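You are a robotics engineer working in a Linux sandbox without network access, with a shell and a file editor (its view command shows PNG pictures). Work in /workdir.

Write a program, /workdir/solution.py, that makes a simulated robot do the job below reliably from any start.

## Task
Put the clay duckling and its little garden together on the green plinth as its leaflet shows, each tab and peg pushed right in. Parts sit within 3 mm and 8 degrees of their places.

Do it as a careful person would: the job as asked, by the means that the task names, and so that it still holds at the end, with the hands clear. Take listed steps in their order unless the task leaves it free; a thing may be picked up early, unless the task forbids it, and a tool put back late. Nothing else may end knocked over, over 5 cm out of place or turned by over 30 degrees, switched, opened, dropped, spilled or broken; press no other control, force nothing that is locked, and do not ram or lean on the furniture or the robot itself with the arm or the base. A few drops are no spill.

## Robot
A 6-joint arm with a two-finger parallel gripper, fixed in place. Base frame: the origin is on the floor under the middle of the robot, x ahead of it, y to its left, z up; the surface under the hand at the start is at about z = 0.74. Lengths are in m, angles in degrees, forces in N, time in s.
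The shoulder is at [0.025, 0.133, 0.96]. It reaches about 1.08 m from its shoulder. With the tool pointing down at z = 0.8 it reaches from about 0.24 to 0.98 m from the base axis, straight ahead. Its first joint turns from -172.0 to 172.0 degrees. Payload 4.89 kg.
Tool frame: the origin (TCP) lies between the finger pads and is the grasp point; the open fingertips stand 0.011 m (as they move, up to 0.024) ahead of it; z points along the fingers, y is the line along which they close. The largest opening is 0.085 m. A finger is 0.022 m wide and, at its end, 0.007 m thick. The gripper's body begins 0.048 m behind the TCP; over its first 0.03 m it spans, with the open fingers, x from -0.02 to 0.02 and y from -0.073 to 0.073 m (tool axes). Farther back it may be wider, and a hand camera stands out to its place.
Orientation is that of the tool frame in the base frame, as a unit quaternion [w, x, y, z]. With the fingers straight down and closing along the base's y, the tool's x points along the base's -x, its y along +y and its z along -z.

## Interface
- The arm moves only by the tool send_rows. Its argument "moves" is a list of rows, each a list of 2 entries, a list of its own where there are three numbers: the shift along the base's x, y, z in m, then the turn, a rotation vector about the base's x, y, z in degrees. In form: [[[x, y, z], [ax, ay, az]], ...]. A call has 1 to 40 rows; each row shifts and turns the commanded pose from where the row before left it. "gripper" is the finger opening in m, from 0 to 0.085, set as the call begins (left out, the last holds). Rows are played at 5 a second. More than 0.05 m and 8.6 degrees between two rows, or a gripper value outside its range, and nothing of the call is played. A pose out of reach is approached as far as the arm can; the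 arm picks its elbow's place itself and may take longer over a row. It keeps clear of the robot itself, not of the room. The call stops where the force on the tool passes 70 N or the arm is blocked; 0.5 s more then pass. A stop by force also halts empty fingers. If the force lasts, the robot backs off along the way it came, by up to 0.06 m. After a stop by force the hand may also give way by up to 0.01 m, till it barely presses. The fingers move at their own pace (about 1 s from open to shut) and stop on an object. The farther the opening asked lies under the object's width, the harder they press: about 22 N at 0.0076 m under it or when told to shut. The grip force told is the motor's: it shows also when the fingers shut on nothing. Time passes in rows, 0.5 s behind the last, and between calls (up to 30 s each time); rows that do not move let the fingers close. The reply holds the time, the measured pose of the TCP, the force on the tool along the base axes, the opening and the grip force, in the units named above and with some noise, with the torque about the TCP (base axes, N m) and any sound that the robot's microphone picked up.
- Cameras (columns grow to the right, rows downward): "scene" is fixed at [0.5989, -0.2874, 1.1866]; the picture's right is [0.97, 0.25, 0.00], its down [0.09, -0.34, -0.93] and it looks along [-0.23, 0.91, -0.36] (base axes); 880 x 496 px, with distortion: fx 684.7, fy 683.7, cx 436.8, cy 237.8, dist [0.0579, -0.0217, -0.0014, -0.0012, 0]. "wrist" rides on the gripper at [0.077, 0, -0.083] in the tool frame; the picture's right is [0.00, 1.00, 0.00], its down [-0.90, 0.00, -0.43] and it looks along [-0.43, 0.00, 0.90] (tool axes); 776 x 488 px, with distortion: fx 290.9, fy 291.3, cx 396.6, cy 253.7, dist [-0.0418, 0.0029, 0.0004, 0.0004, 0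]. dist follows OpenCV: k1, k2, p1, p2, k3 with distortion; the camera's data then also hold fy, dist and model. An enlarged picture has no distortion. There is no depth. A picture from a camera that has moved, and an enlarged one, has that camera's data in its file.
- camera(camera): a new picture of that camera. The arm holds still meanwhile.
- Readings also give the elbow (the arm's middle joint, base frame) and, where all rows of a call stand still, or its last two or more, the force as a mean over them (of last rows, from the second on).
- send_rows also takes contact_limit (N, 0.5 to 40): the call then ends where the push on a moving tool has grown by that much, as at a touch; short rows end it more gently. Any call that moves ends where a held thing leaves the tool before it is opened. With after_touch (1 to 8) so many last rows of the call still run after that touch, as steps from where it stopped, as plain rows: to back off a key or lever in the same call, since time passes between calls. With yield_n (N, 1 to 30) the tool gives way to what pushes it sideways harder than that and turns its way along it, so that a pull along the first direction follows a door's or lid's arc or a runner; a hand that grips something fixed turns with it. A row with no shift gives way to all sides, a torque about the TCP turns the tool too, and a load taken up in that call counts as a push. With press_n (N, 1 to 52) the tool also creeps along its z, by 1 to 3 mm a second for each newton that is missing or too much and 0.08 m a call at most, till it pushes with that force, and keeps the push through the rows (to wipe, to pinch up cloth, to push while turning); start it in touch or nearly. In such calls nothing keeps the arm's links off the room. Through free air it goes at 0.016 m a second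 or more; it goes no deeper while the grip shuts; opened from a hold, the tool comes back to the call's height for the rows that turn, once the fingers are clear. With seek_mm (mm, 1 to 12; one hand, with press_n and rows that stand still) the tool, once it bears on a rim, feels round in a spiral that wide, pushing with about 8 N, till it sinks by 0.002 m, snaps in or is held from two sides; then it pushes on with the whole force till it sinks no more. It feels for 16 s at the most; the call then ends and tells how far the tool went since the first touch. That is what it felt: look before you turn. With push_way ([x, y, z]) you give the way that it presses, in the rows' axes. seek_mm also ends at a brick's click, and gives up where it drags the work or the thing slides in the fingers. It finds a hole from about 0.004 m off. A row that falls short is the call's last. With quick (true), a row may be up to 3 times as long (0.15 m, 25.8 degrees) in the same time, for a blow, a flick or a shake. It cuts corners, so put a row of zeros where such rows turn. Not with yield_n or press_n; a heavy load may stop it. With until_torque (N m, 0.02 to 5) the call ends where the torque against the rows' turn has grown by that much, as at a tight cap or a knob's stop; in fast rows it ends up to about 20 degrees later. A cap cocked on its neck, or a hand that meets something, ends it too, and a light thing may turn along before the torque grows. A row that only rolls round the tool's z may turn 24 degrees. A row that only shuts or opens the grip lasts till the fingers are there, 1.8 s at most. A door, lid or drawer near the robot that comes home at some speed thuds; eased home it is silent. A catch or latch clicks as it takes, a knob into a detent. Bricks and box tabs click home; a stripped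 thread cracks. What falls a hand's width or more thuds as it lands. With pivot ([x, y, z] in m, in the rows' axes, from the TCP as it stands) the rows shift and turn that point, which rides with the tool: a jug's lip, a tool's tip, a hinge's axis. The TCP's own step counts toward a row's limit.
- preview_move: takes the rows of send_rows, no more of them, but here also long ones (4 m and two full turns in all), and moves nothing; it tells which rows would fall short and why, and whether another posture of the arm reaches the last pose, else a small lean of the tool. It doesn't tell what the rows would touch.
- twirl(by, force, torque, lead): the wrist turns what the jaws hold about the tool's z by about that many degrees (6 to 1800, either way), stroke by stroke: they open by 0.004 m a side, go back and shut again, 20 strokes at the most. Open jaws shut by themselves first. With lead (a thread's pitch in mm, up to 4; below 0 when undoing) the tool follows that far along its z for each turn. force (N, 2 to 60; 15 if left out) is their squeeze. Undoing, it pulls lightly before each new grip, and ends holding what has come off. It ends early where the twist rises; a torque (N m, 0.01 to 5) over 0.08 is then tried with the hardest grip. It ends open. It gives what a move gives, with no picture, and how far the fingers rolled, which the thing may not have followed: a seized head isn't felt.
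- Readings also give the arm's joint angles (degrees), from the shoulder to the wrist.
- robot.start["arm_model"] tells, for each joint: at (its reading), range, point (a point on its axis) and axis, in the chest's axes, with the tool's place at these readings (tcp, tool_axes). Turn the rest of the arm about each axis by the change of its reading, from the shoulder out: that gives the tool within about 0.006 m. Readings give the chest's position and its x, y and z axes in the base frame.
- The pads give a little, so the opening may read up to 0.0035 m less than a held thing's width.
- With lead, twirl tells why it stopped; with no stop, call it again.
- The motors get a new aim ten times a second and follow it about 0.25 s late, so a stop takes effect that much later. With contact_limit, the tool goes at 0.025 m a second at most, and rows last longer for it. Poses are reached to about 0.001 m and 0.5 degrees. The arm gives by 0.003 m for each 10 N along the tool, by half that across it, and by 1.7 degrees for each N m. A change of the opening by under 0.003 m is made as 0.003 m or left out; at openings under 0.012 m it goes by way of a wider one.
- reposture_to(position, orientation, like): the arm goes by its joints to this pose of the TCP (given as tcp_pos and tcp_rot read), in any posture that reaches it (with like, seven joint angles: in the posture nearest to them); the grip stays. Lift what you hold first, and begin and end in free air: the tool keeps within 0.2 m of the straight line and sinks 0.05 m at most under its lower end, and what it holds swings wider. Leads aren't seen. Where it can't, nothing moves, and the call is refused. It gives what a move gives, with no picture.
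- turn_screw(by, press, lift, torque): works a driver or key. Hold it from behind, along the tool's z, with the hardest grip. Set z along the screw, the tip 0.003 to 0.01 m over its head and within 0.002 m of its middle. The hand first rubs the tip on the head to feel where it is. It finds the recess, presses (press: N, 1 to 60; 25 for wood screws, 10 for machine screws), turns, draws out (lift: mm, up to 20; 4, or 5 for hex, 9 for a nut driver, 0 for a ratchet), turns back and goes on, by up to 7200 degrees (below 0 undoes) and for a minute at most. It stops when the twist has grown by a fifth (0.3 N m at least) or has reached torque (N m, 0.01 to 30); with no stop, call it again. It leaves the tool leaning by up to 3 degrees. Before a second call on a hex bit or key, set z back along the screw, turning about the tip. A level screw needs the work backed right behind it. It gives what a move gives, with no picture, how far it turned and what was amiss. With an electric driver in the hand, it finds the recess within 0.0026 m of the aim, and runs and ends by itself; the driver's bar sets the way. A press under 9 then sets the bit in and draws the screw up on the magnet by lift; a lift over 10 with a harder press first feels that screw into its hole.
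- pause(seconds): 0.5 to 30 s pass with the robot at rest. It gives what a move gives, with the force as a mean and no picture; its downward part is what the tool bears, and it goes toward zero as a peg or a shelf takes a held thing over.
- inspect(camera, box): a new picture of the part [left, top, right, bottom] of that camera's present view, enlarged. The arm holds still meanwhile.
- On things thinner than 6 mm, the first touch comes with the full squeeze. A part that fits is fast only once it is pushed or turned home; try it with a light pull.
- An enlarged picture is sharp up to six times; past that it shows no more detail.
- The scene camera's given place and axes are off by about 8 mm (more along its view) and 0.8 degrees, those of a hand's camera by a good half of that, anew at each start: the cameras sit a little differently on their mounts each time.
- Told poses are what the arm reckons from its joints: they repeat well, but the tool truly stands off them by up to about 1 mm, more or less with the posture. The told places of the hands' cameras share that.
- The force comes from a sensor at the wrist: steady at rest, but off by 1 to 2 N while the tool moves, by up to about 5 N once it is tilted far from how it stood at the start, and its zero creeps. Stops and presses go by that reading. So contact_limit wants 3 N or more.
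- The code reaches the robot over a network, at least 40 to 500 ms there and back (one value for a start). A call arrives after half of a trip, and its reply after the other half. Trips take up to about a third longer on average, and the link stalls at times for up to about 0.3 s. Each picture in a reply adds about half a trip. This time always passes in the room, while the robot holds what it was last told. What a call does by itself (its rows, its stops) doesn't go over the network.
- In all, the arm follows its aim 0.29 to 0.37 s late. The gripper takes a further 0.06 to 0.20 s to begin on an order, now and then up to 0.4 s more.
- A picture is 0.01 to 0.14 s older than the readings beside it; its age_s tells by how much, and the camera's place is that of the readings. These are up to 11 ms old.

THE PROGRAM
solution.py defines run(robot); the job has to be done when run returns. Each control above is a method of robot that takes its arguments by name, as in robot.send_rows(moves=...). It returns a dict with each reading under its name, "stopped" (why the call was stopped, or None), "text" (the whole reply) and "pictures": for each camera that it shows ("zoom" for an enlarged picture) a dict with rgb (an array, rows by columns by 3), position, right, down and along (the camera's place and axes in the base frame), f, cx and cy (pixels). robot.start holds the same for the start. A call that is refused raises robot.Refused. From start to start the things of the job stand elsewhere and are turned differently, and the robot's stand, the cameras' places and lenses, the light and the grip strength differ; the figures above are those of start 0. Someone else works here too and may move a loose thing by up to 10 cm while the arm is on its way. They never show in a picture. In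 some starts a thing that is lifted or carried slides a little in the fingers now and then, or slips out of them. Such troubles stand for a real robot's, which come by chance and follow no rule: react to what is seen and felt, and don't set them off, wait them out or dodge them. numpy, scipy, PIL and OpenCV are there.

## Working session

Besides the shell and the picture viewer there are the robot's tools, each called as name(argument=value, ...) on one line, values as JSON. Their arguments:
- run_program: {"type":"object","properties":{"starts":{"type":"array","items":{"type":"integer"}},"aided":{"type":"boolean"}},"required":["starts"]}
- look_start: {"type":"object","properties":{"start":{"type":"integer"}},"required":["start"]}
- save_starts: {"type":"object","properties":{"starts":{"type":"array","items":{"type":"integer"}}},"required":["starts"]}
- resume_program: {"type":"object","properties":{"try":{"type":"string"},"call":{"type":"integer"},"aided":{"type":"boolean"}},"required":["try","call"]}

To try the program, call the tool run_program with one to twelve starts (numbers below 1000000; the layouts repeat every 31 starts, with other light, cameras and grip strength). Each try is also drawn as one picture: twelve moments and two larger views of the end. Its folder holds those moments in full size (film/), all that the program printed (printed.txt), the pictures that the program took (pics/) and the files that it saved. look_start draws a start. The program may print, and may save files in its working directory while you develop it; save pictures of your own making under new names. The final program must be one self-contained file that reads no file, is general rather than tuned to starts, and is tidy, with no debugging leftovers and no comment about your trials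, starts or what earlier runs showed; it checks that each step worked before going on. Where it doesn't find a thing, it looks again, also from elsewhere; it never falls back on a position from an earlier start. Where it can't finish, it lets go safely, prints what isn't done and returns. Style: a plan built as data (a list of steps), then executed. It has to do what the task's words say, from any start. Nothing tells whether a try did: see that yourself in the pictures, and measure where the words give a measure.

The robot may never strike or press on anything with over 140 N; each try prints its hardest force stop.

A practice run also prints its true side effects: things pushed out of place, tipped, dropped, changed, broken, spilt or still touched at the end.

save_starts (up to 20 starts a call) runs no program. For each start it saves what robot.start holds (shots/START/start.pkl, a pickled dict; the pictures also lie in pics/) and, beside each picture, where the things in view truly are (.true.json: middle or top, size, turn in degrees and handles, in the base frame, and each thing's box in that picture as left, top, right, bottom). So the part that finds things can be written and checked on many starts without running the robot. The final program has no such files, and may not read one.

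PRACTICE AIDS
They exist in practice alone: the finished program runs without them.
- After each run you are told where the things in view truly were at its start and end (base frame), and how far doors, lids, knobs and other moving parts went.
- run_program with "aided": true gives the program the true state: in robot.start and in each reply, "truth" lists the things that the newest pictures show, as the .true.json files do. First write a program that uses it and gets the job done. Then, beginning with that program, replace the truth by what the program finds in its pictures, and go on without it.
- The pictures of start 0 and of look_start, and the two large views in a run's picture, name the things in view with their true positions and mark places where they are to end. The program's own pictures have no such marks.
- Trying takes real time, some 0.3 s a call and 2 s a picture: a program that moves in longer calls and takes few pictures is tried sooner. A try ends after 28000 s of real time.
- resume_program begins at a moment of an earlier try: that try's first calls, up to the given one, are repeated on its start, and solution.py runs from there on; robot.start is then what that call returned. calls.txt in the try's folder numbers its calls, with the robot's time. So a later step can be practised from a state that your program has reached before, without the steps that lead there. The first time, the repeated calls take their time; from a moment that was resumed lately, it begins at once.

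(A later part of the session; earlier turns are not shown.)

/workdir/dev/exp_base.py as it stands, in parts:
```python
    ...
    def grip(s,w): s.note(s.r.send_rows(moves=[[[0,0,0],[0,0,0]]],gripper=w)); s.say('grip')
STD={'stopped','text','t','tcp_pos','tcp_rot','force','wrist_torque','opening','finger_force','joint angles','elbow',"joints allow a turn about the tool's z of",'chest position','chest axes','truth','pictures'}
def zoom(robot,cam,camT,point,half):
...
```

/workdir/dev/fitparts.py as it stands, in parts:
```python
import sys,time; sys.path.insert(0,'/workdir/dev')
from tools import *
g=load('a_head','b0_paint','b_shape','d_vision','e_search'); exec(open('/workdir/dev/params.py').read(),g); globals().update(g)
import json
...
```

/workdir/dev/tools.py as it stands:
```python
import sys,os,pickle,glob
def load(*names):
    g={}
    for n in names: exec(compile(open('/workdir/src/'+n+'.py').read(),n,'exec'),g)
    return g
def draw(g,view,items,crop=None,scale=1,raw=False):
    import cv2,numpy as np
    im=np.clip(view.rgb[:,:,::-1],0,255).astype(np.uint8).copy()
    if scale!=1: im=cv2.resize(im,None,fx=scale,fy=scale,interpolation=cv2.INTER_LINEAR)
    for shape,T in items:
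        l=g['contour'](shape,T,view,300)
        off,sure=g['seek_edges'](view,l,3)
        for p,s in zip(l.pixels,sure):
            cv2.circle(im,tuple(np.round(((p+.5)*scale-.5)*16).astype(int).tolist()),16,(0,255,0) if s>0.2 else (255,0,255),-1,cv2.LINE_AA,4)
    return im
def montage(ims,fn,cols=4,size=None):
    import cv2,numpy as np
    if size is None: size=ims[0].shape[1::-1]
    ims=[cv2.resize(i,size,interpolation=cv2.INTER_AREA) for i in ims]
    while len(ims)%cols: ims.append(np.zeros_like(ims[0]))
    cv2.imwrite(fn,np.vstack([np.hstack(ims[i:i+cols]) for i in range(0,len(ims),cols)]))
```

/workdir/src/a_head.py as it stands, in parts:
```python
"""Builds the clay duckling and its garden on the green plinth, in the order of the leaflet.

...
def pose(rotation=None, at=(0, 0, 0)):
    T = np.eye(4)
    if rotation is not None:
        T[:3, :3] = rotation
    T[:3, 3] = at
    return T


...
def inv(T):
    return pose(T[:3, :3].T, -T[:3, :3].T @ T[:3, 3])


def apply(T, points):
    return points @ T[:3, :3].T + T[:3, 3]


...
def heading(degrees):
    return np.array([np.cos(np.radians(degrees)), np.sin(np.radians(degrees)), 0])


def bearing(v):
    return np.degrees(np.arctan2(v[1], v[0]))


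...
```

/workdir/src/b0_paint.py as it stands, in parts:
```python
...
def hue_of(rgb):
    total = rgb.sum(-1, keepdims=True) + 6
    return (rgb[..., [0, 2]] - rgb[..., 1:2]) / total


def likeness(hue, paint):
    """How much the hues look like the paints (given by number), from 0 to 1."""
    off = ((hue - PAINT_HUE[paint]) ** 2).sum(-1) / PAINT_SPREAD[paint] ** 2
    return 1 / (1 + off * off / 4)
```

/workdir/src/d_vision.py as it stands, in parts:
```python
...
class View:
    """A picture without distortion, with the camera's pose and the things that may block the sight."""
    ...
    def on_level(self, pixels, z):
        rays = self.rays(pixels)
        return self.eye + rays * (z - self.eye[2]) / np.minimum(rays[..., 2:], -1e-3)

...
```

View /tmp/a.png

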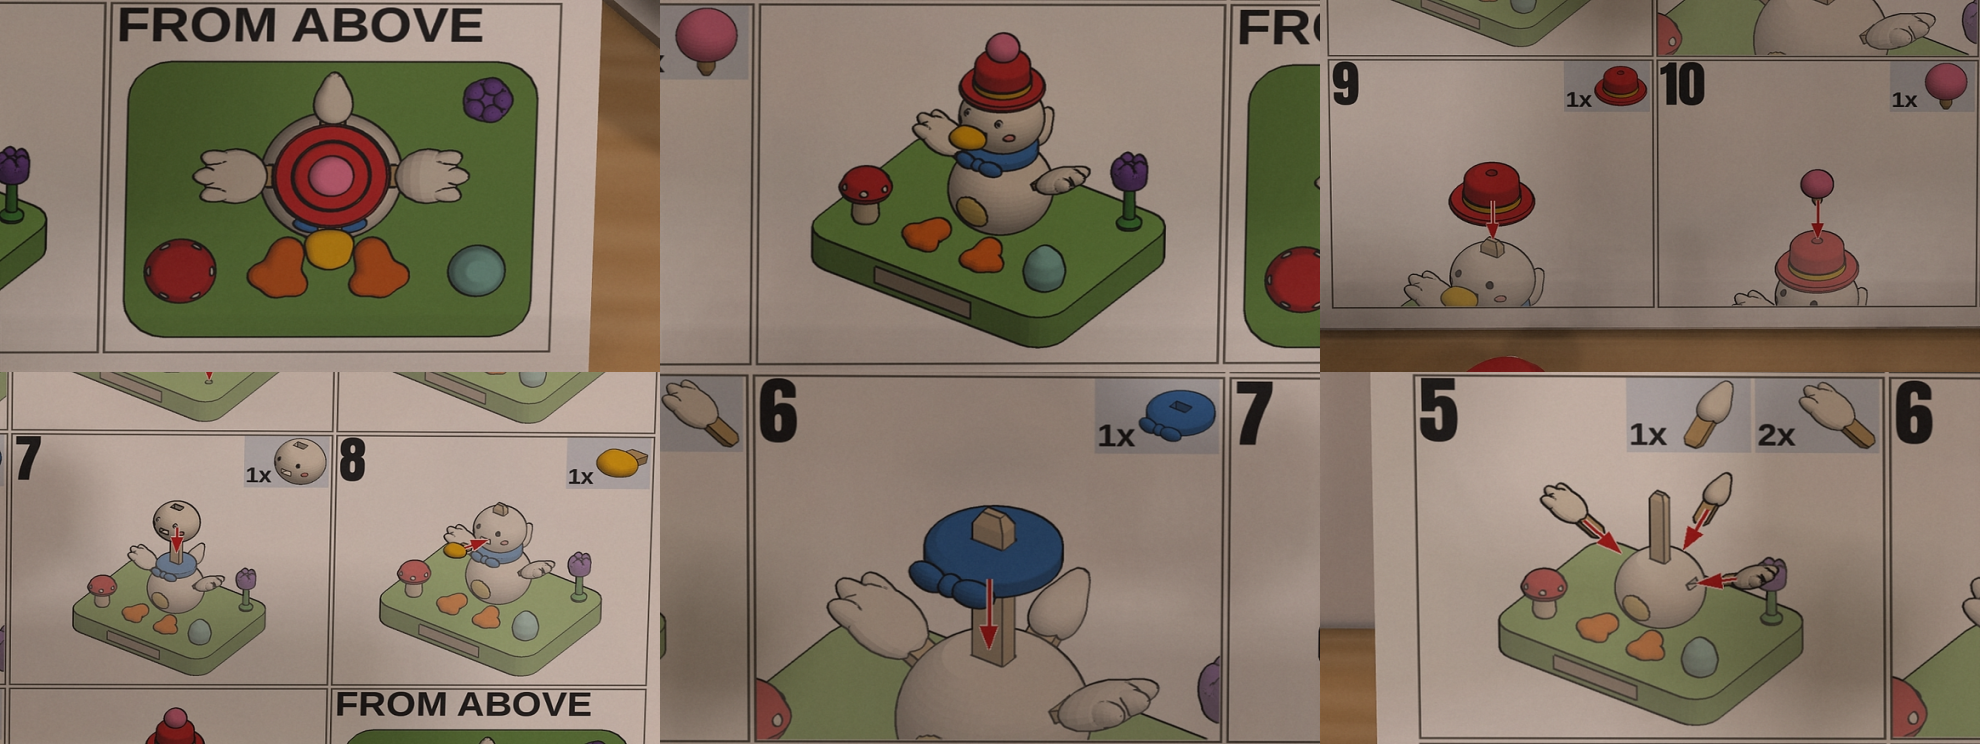

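View /tmp/b.png

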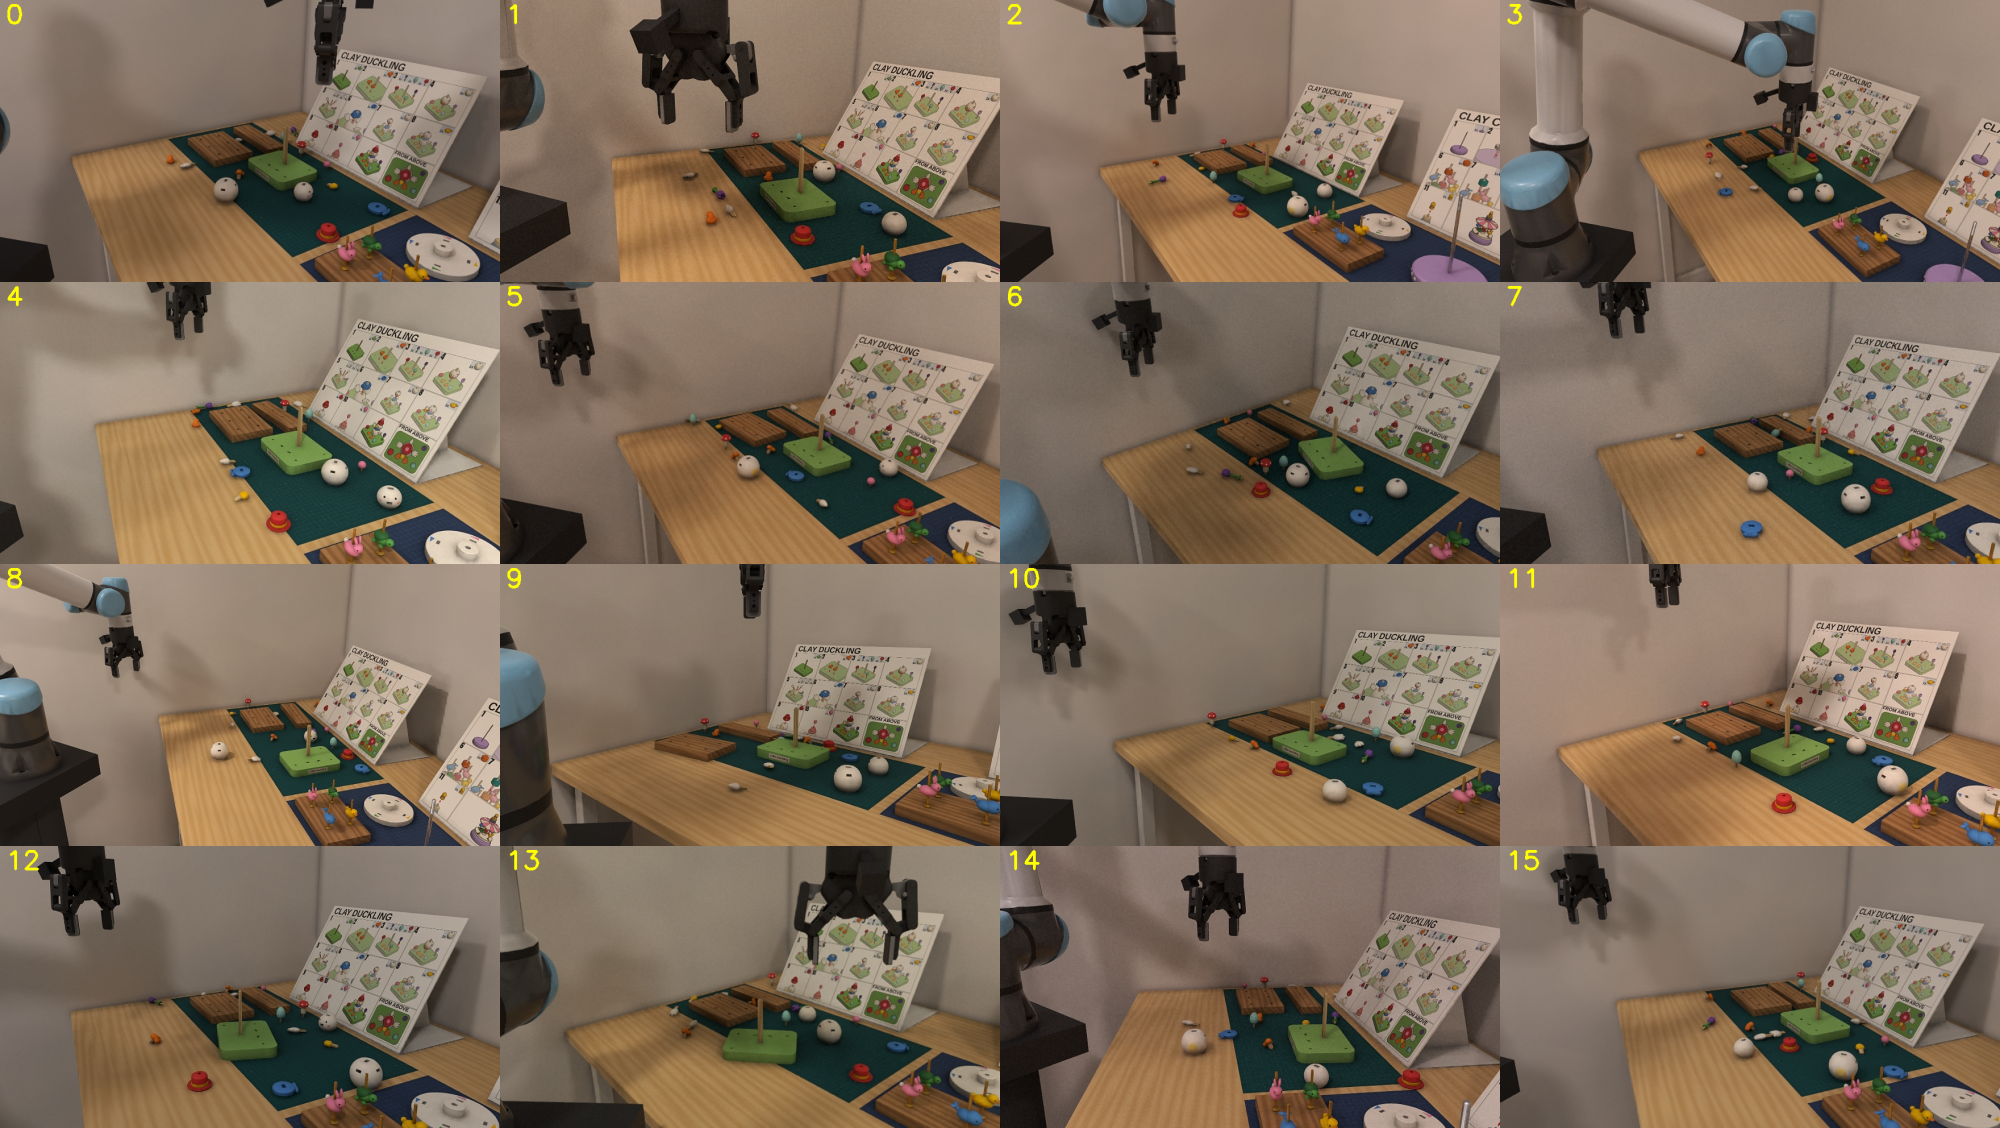

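View /tmp/c.png

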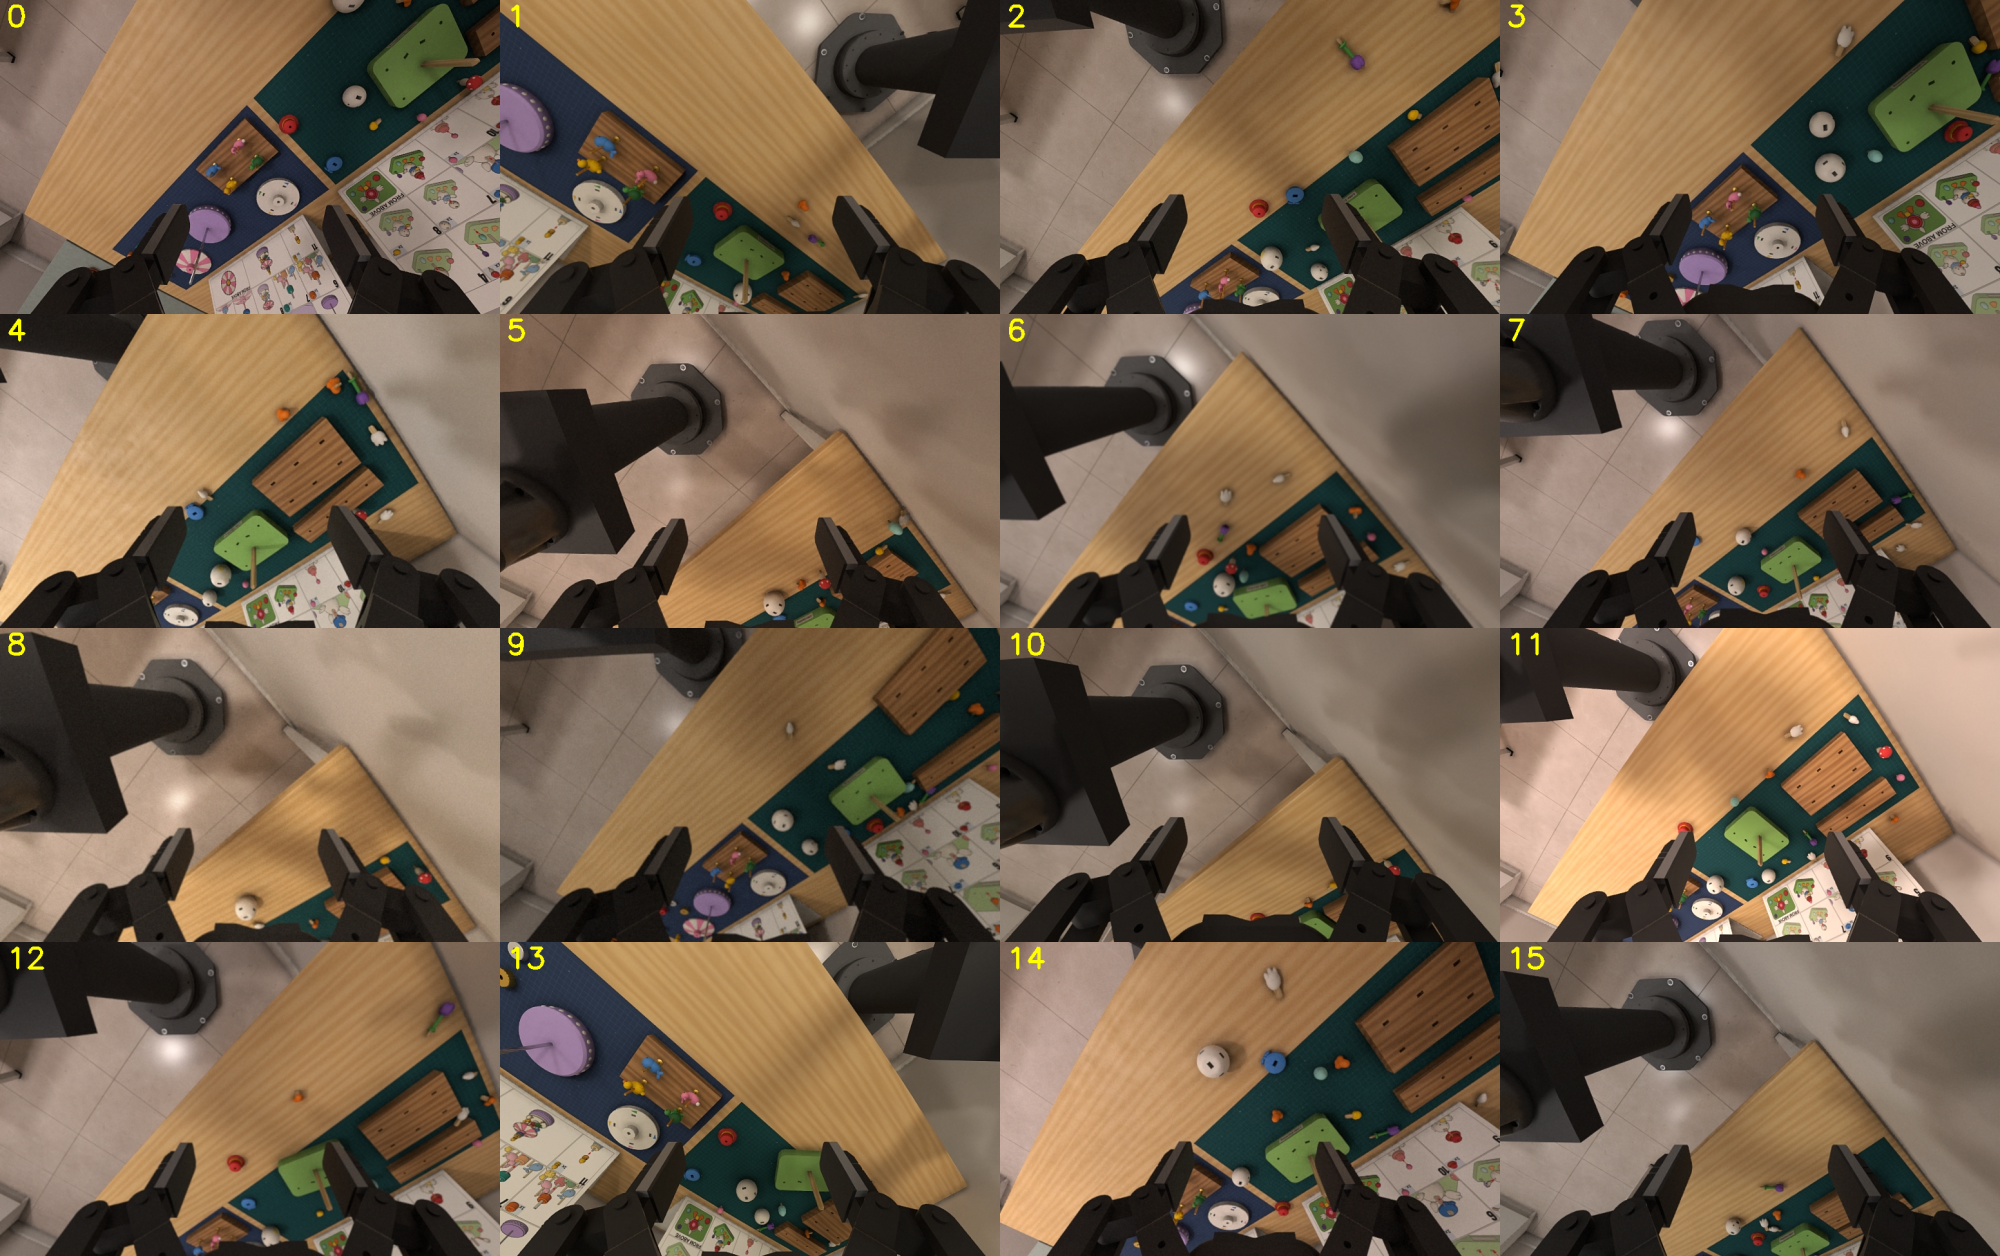

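```bash
cd /workdir && cat >> dev/tools.py <<'E'
def undist(p):
    import cv2,numpy as np
    if 'dist' not in p: return p
    K=np.array([[p['f'],0,p['cx']],[0,p['fy'],p['cy']],[0,0,1.]]); K2=K.copy(); K2[1,1]=p['f']
    q={k:v for k,v in p.items() if k!='dist'}; q['rgb']=cv2.undistort(p['rgb'],K,np.array(p['dist']),None,K2); return q
E
cat > /tmp/m.py <<'E'
import sys,json; sys.path.insert(0,'/workdir/dev')
from tools import *
g=load('a_head','b0_paint','b_shape','d_vision','e_search'); globals().update(g)
np.set_printoptions(precision=3,suppress=True,linewidth=200)
ims=[]
for s in range(16):
    st=pickle.load(open(f'shots/{s}/start.pkl','rb')); v=View(undist(st['pictures']['scene']))
    m=(likeness(hue_of(v.rgb),PAINT_NAMES.index('mat'))>.4).astype(np.uint8); m=cv2.morphologyEx(m,cv2.MORPH_OPEN,np.ones((3,3)))
    r,c=np.nonzero(m); P=v.on_level(np.c_[c,r],.74)[:,:2]
    (cx,cy),(w,h),a=cv2.minAreaRect(P.astype(np.float32))
    if w<h: w,h,a=h,w,a+90
    u=heading(a); n=np.cross(Z,u)
    if n[:2]@[cx,cy]<0: u,n=-u,-n
    T=pose(np.c_[u,n,Z],[cx,cy,.74])
    th={}
    for cam in('scene','wrist'):
        for t in json.load(open(f'shots/{s}/pics/000_{cam}.true.json'))['things']: th[t['name'],tuple(t['centre'])]=t
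    P=apply(inv(T),np.array([t['centre'] for t in th.values() if 'carousel' not in t['name'] and np.max(t['size'])<.06]))
    pl=[t for t in th.values() if 'plinth' in t['name']][0]
    print(s,'mat',np.array([cx,cy,w,h]),round(bearing(u)),'base',apply(inv(T),np.zeros(3))[:2],'tcp',apply(inv(T),np.array(st['tcp_pos'])),'plinth',apply(inv(T),np.array(pl['centre']))[:2],round(pl['yaw']-bearing(u)),len(P),P.min(0)[:2],P.max(0)[:2],{t['name'] for t in th.values() if np.max(t['size'])>.06}-{'green plinth'})
E
python3 /tmp/m.py
```

```text
0 mat [0.41  0.626 0.657 0.301] -46 base [ 0.162 -0.731] tcp [ 0.364 -0.131  0.332] plinth [0.066 0.005] 2 14 [-0.169 -0.22 ] [0.327 0.19 ] {'carousel bunny'}
1 mat [ 0.576 -0.525  0.641  0.299] -136 base [ 0.043 -0.778] tcp [ 0.338 -0.319  0.259] plinth [ 0.108 -0.066] 0 14 [-0.294 -0.26 ] [0.276 0.181] {'carousel bunny'}
2 mat [0.652 0.579 0.986 0.514] -8 base [-0.569 -0.661] tcp [-0.315 -0.241  0.255] plinth [-0.137  0.02 ] -35 14 [-0.533 -0.206] [0.057 0.351] {'slotted drying block'}
3 mat [0.536 0.59  0.967 0.48 ] -16 base [-0.35  -0.717] tcp [ 0.027 -0.246  0.246] plinth [-0.095  0.018] -29 14 [-0.44  -0.219] [0.063 0.298] {'carousel bunny'}
4 mat [0.482 0.632 0.652 0.303] -45 base [ 0.109 -0.788] tcp [-0.122 -0.205  0.272] plinth [ 0.076 -0.021] 0 14 [-0.293 -0.204] [0.316 0.151] {'slotted drying block'}
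5 mat [0.487 0.625 0.659 0.295] -47 base [ 0.12  -0.783] tcp [-0.183 -0.541  0.222] plinth [ 0.064 -0.01 ] 1 14 [-0.302 -0.224] [0.328 0.138] set()
6 mat [0.432 0.584 0.621 0.299] -45 base [ 0.102 -0.719] tcp [-0.277 -0.306  0.252] plinth [0.027 0.028] -23 14 [-0.316 -0.264] [0.216 0.195] {'slotted drying block'}
7 mat [0.527 0.537 0.593 0.289] -44 base [-0.01  -0.752] tcp [-0.179 -0.327  0.323] plinth [0.034 0.016] 0 14 [-0.319 -0.245] [0.218 0.239] {'slotted drying block'}
8 mat [0.676 0.526 0.895 0.479] -17 base [-0.498 -0.696] tcp [-0.568 -0.315  0.223] plinth [ 0.02  -0.065] 63 14 [-0.428 -0.227] [0.15  0.338] set()
9 mat [0.419 0.598 0.636 0.286] -46 base [ 0.135 -0.718] tcp [ 0.157 -0.279  0.341] plinth [0.048 0.002] 2 14 [-0.285 -0.242] [0.253 0.162] {'carousel bunny'}
10 mat [0.57  0.616 0.646 0.301] -46 base [ 0.046 -0.838] tcp [-0.227 -0.563  0.223] plinth [ 0.033 -0.089] 0 14 [-0.266 -0.226] [0.258 0.2  ] set()
11 mat [0.455 0.627 0.615 0.294] -44 base [ 0.108 -0.767] tcp [-0.113 -0.222  0.346] plinth [ 0.071 -0.044] 90 14 [-0.298 -0.201] [0.298 0.186] {'slotted drying block'}
12 mat [0.48  0.669 0.628 0.297] -44 base [ 0.123 -0.814] tcp [-0.01  -0.359  0.262] plinth [ 0.071 -0.084] 161 14 [-0.303 -0.258] [0.323 0.132] {'slotted drying block'}
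13 mat [ 0.605 -0.419  0.628  0.305] -134 base [ 0.116 -0.727] tcp [ 0.36  -0.247  0.282] plinth [ 0.073 -0.138] 220 14 [-0.296 -0.224] [0.284 0.196] {'carousel bunny'}
14 mat [0.396 0.548 0.659 0.304] -45 base [ 0.11  -0.667] tcp [ 0.13  -0.176  0.246] plinth [0.177 0.034] -4 14 [-0.282 -0.247] [0.347 0.195] {'carousel bunny'}
15 mat [0.523 0.667 0.652 0.302] -45 base [ 0.109 -0.841] tcp [-0.211 -0.49   0.262] plinth [0.089 0.   ] 3 14 [-0.245 -0.245] [0.34  0.143] set()
```

```bash
cd /workdir && cat > /tmp/m.py <<'E'
import sys,json,collections; sys.path.insert(0,'/workdir/dev')
from tools import *
import numpy as np,cv2
c=collections.defaultdict(list)
for s in range(16):
    th={}
    for cam in('scene','wrist'):
        for t in json.load(open(f'shots/{s}/pics/000_{cam}.true.json'))['things']: th[t['name'],tuple(t['centre'])]=t
    for t in th.values(): c[t['name']].append((t['tilt'],round(t['centre'][2]*1000-740)))
for k,v in c.items(): print(k,sorted(collections.Counter(v).items()))
ims=[cv2.imread(f'runs/008_start0/pics/{k:03d}_zoom.png') for k in (3,7,10,14,19,21)]
montage(ims,'/tmp/a.png',3,(660,372))
E
python3 /tmp/m.py
```

```text
green plinth [((0, 62), 16)]
duckling foot [((44, 8), 11), ((45, 8), 1), ((47, 8), 16), ((77, 8), 1), ((95, 9), 1), ((154, 11), 1), ((161, 11), 1)]
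clay toadstool [((1, 22), 16)]
clay tulip [((86, 7), 16)]
egg ornament [((0, 20), 14), ((104, 11), 1), ((122, 14), 1)]
duckling body [((0, 23), 16)]
duckling wing [((82, 6), 2), ((83, 6), 20), ((97, 7), 2), ((102, 7), 7), ((103, 7), 1)]
duckling tail [((76, 6), 13), ((82, 7), 2), ((84, 7), 1)]
bow collar [((0, 5), 16)]
duckling head [((0, 18), 16)]
duckling beak [((77, 5), 16)]
duckling hat [((0, 11), 16)]
hat bobble [((0, 12), 16)]
carousel bunny [((0, 46), 6)]
slotted drying block [((0, 10), 6)]
```

View /tmp/a.png

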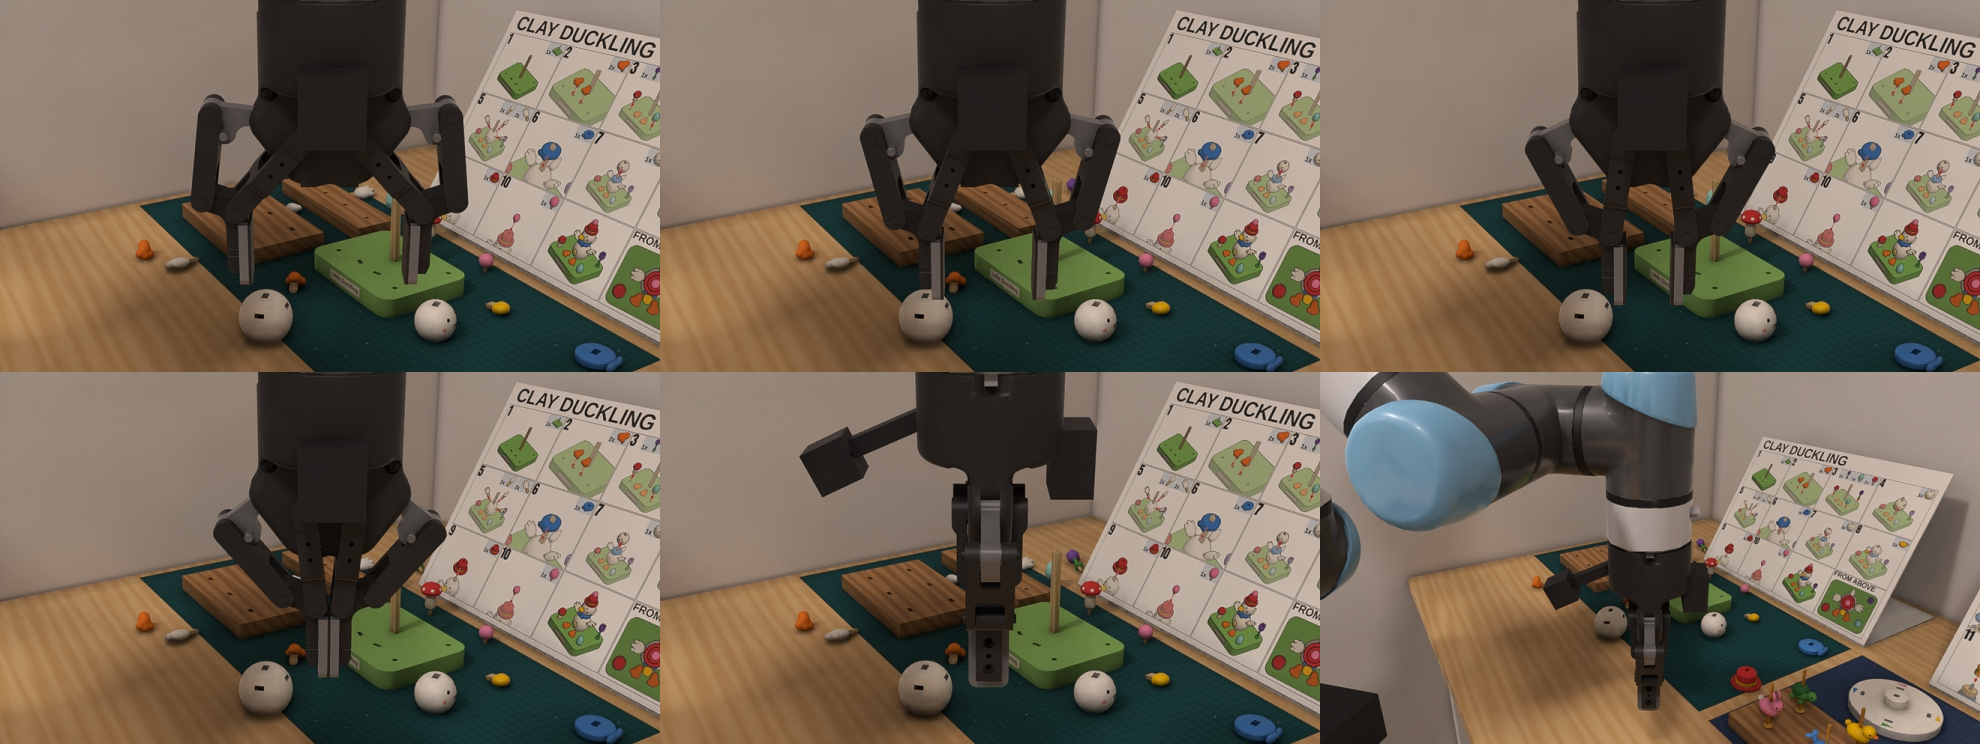

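```bash
cd /workdir && python3 -c "
import pickle,numpy as np
np.set_printoptions(precision=2,suppress=True,linewidth=200)
for n in ('body','head','collar','hat','tulip'): print(n,pickle.load(open(f'dev/fit_{n}.pkl','rb'))[0])
"; cat dev/fitplinth.py; python3 - <<'E'
import pickle
st=pickle.load(open('/workdir/shots/3/start.pkl','rb'))
print(st.keys()); print({k:v for k,v in st['pictures']['scene'].items() if k!='rgb'}); print(st['arm_model'])
E
grep -n "text\|stopp" runs/00[347]*/printed.txt | cut -c1-300 | head -20
```

```text
body [26.82 22.99 45.94 10.61  6.61 34.4  20.   39.24 19.85  9.69  3.85 -5.81  9.37  9.91]
head [21.3  17.13 36.08 10.65  6.64  0.46 18.18  9.51  3.49 29.34 25.79  2.26]
collar [ 18.97  19.02   5.43  17.28   7.85  10.66   6.63 -21.05   2.83   3.37   3.06   3.51   6.55 -19.93   7.47   3.94   5.01]
hat [21.07 21.97  1.85 21.22  3.78 14.98  8.26 14.54 14.04 19.01 13.26 20.37  9.   22.96  2.82]
tulip [11.55  2.39  3.43  0.97  5.65  6.12 13.4   3.22 16.69  2.73  2.91 36.78  7.56 40.28  8.97 46.68  8.38 52.52  6.34 56.  ]
import sys; sys.path.insert(0,'/workdir/dev')
from tools import *
g=load('a_head','b0_paint','b_shape','d_vision'); exec(open('/workdir/dev/params.py').read(),g); globals().update(g)
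np.set_printoptions(precision=2,suppress=True,linewidth=200)
V=pickle.load(open('/workdir/runs/006_start0/views.pkl','rb'))[:6]
p=np.array(P0['plinth'],float); T=shift([.46,.582,.74])@turn(Z,-44); mount=nudge(np.array([0,-.003,0,0,0,0]))
def verts(m): return np.vstack([c for _,c in m[0]]+[l for _,l,_ in m[1]])*MM
for reach in (4,3,2,1.5,1,.8,.8):
    S=Shape(*m_plinth(p)); views=[View(v['pic'],mount) for v in V]; data=[]
    for v in views:
        l=contour(S,T,v,700); off,sure=seek_edges(v,l,reach/0.4); data.append((l,off,sure))
    def res(x):
        vs=verts(m_plinth(np.r_[154,p[1:]+x[12:]])); r=[]
        for v,(l,off,sure) in zip(views,data):
            v.pose=v.told@mount@nudge(x[:6]*1e-3)
            a,b=vs[S.ends[l.edge].T]; u=v.project(apply(T@nudge(x[6:12]*1e-3),a+l.share[:,None]*(b-a)))
            r.append((((u-l.pixels)*l.normals).sum(1)-off)*np.sqrt(sure))
        return np.concatenate(r+[x[12:]*.05])
    r=least_squares(res,np.zeros(12+len(p)-1),loss='cauchy',f_scale=reach*.6,max_nfev=15)
    x=r.x; p[1:]+=x[12:]; mount=mount@nudge(x[:6]*1e-3); T=T@nudge(x[6:12]*1e-3)
    print(reach,np.median(abs(r.fun)),p)
print('mount',mount[:3,3]*1000,np.degrees(rotvec(mount)),'T',T[:3,3]*1000,np.degrees(rotvec(T)))
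S=Shape(*m_plinth(p)); views=[View(v['pic'],mount) for v in V]
for v in views:
    f=fit(S,T,[v],(1,.8,.8),count=500); d=inv(T)@f.pose; print(f.score,(apply(d,np.array([0,0,.023]))-[0,0,.023])*1000,np.degrees(rotvec(d)))
montage([draw(g,v,[(S,T)]) for v in views[:4]],'/tmp/a.png',2)
pickle.dump(mount,open('/workdir/dev/mount0.pkl','wb'))
dict_keys(['stopped', 'text', 't', 'tcp_pos', 'tcp_rot', 'force', 'wrist_torque', 'opening', 'finger_force', 'joint angles', 'elbow', 'chest position', 'chest axes', 'pictures', 'arm_model'])
{'position': array([ 0.6378, -0.5127,  1.3748]), 'right': array([0.9566, 0.2914, 0.    ]), 'down': array([ 0.1174, -0.3853, -0.9153]), 'along': array([-0.2668,  0.8755, -0.4028]), 'f': 684.7, 'cx': 436.8, 'cy': 237.8, 'fy': 683.7, 'dist': array([ 0.0579, -0.0217, -0.0014, -0.0012,  0.    ]), 'model': 'radial', 'age_s': 0.075}
{'at': [24.64, 10.25, 0.0, 102.27, 112.51, 89.96, 24.61], 'range': [[-170.0, 170.0], [-95.0, 112.0], [0.0, 0.0], [2.0, 164.0], [-66.0, 273.0], [-170.0, 170.0], [-175.0, 175.0]], 'point': [[0.06, 0.0, 0.0], [0.0025, 0.1254, 0.0], [0.0025, 0.1254, 0.0], [0.1258, 0.0379, 0.4182], [0.455, 0.1889, 0.2681], [0.402, 0.3043, 0.2681], [0.4929, 0.3461, 0.1681]], 'axis': [[0.0, 0.0, 1.0], [-0.417, 0.9089, 0.0], [0.0, 0.0, 0.0], [-0.417, 0.9089, 0.0], [0.417, -0.9089, 0.0], [-0.9089, -0.417, 0.0002], [-0.0005, 0.0006, -1.0]], 'slides': [False, False, False, False, False, False, False], 'tcp': [0.4928, 0.3462, 0.026], 'tool_axes': [[-1.0, -0.0006, 0.0005], [-0.0006, 1.0, 0.0006], [-0.0005, 0.0006, -1.0]]}
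runs/004_start0/printed.txt:17:chest axes: [[1.0, 0.0001, 0.0], [-0.0001, 1.0, 0.0], [0.0, 0.0, 1.0]] dict_keys(['stopped', 'text', 't', 'tcp_pos', 'tcp_rot', 'force', 'wrist_torque', 'opening', 'finger_force', 'joint angles', 'elbow', "joints allow a turn about the tool's z of", 'chest position', '
runs/004_start0/printed.txt:18:taken dict_keys(['stopped', 'text', 'taken', 'truth', 'pictures'])
```

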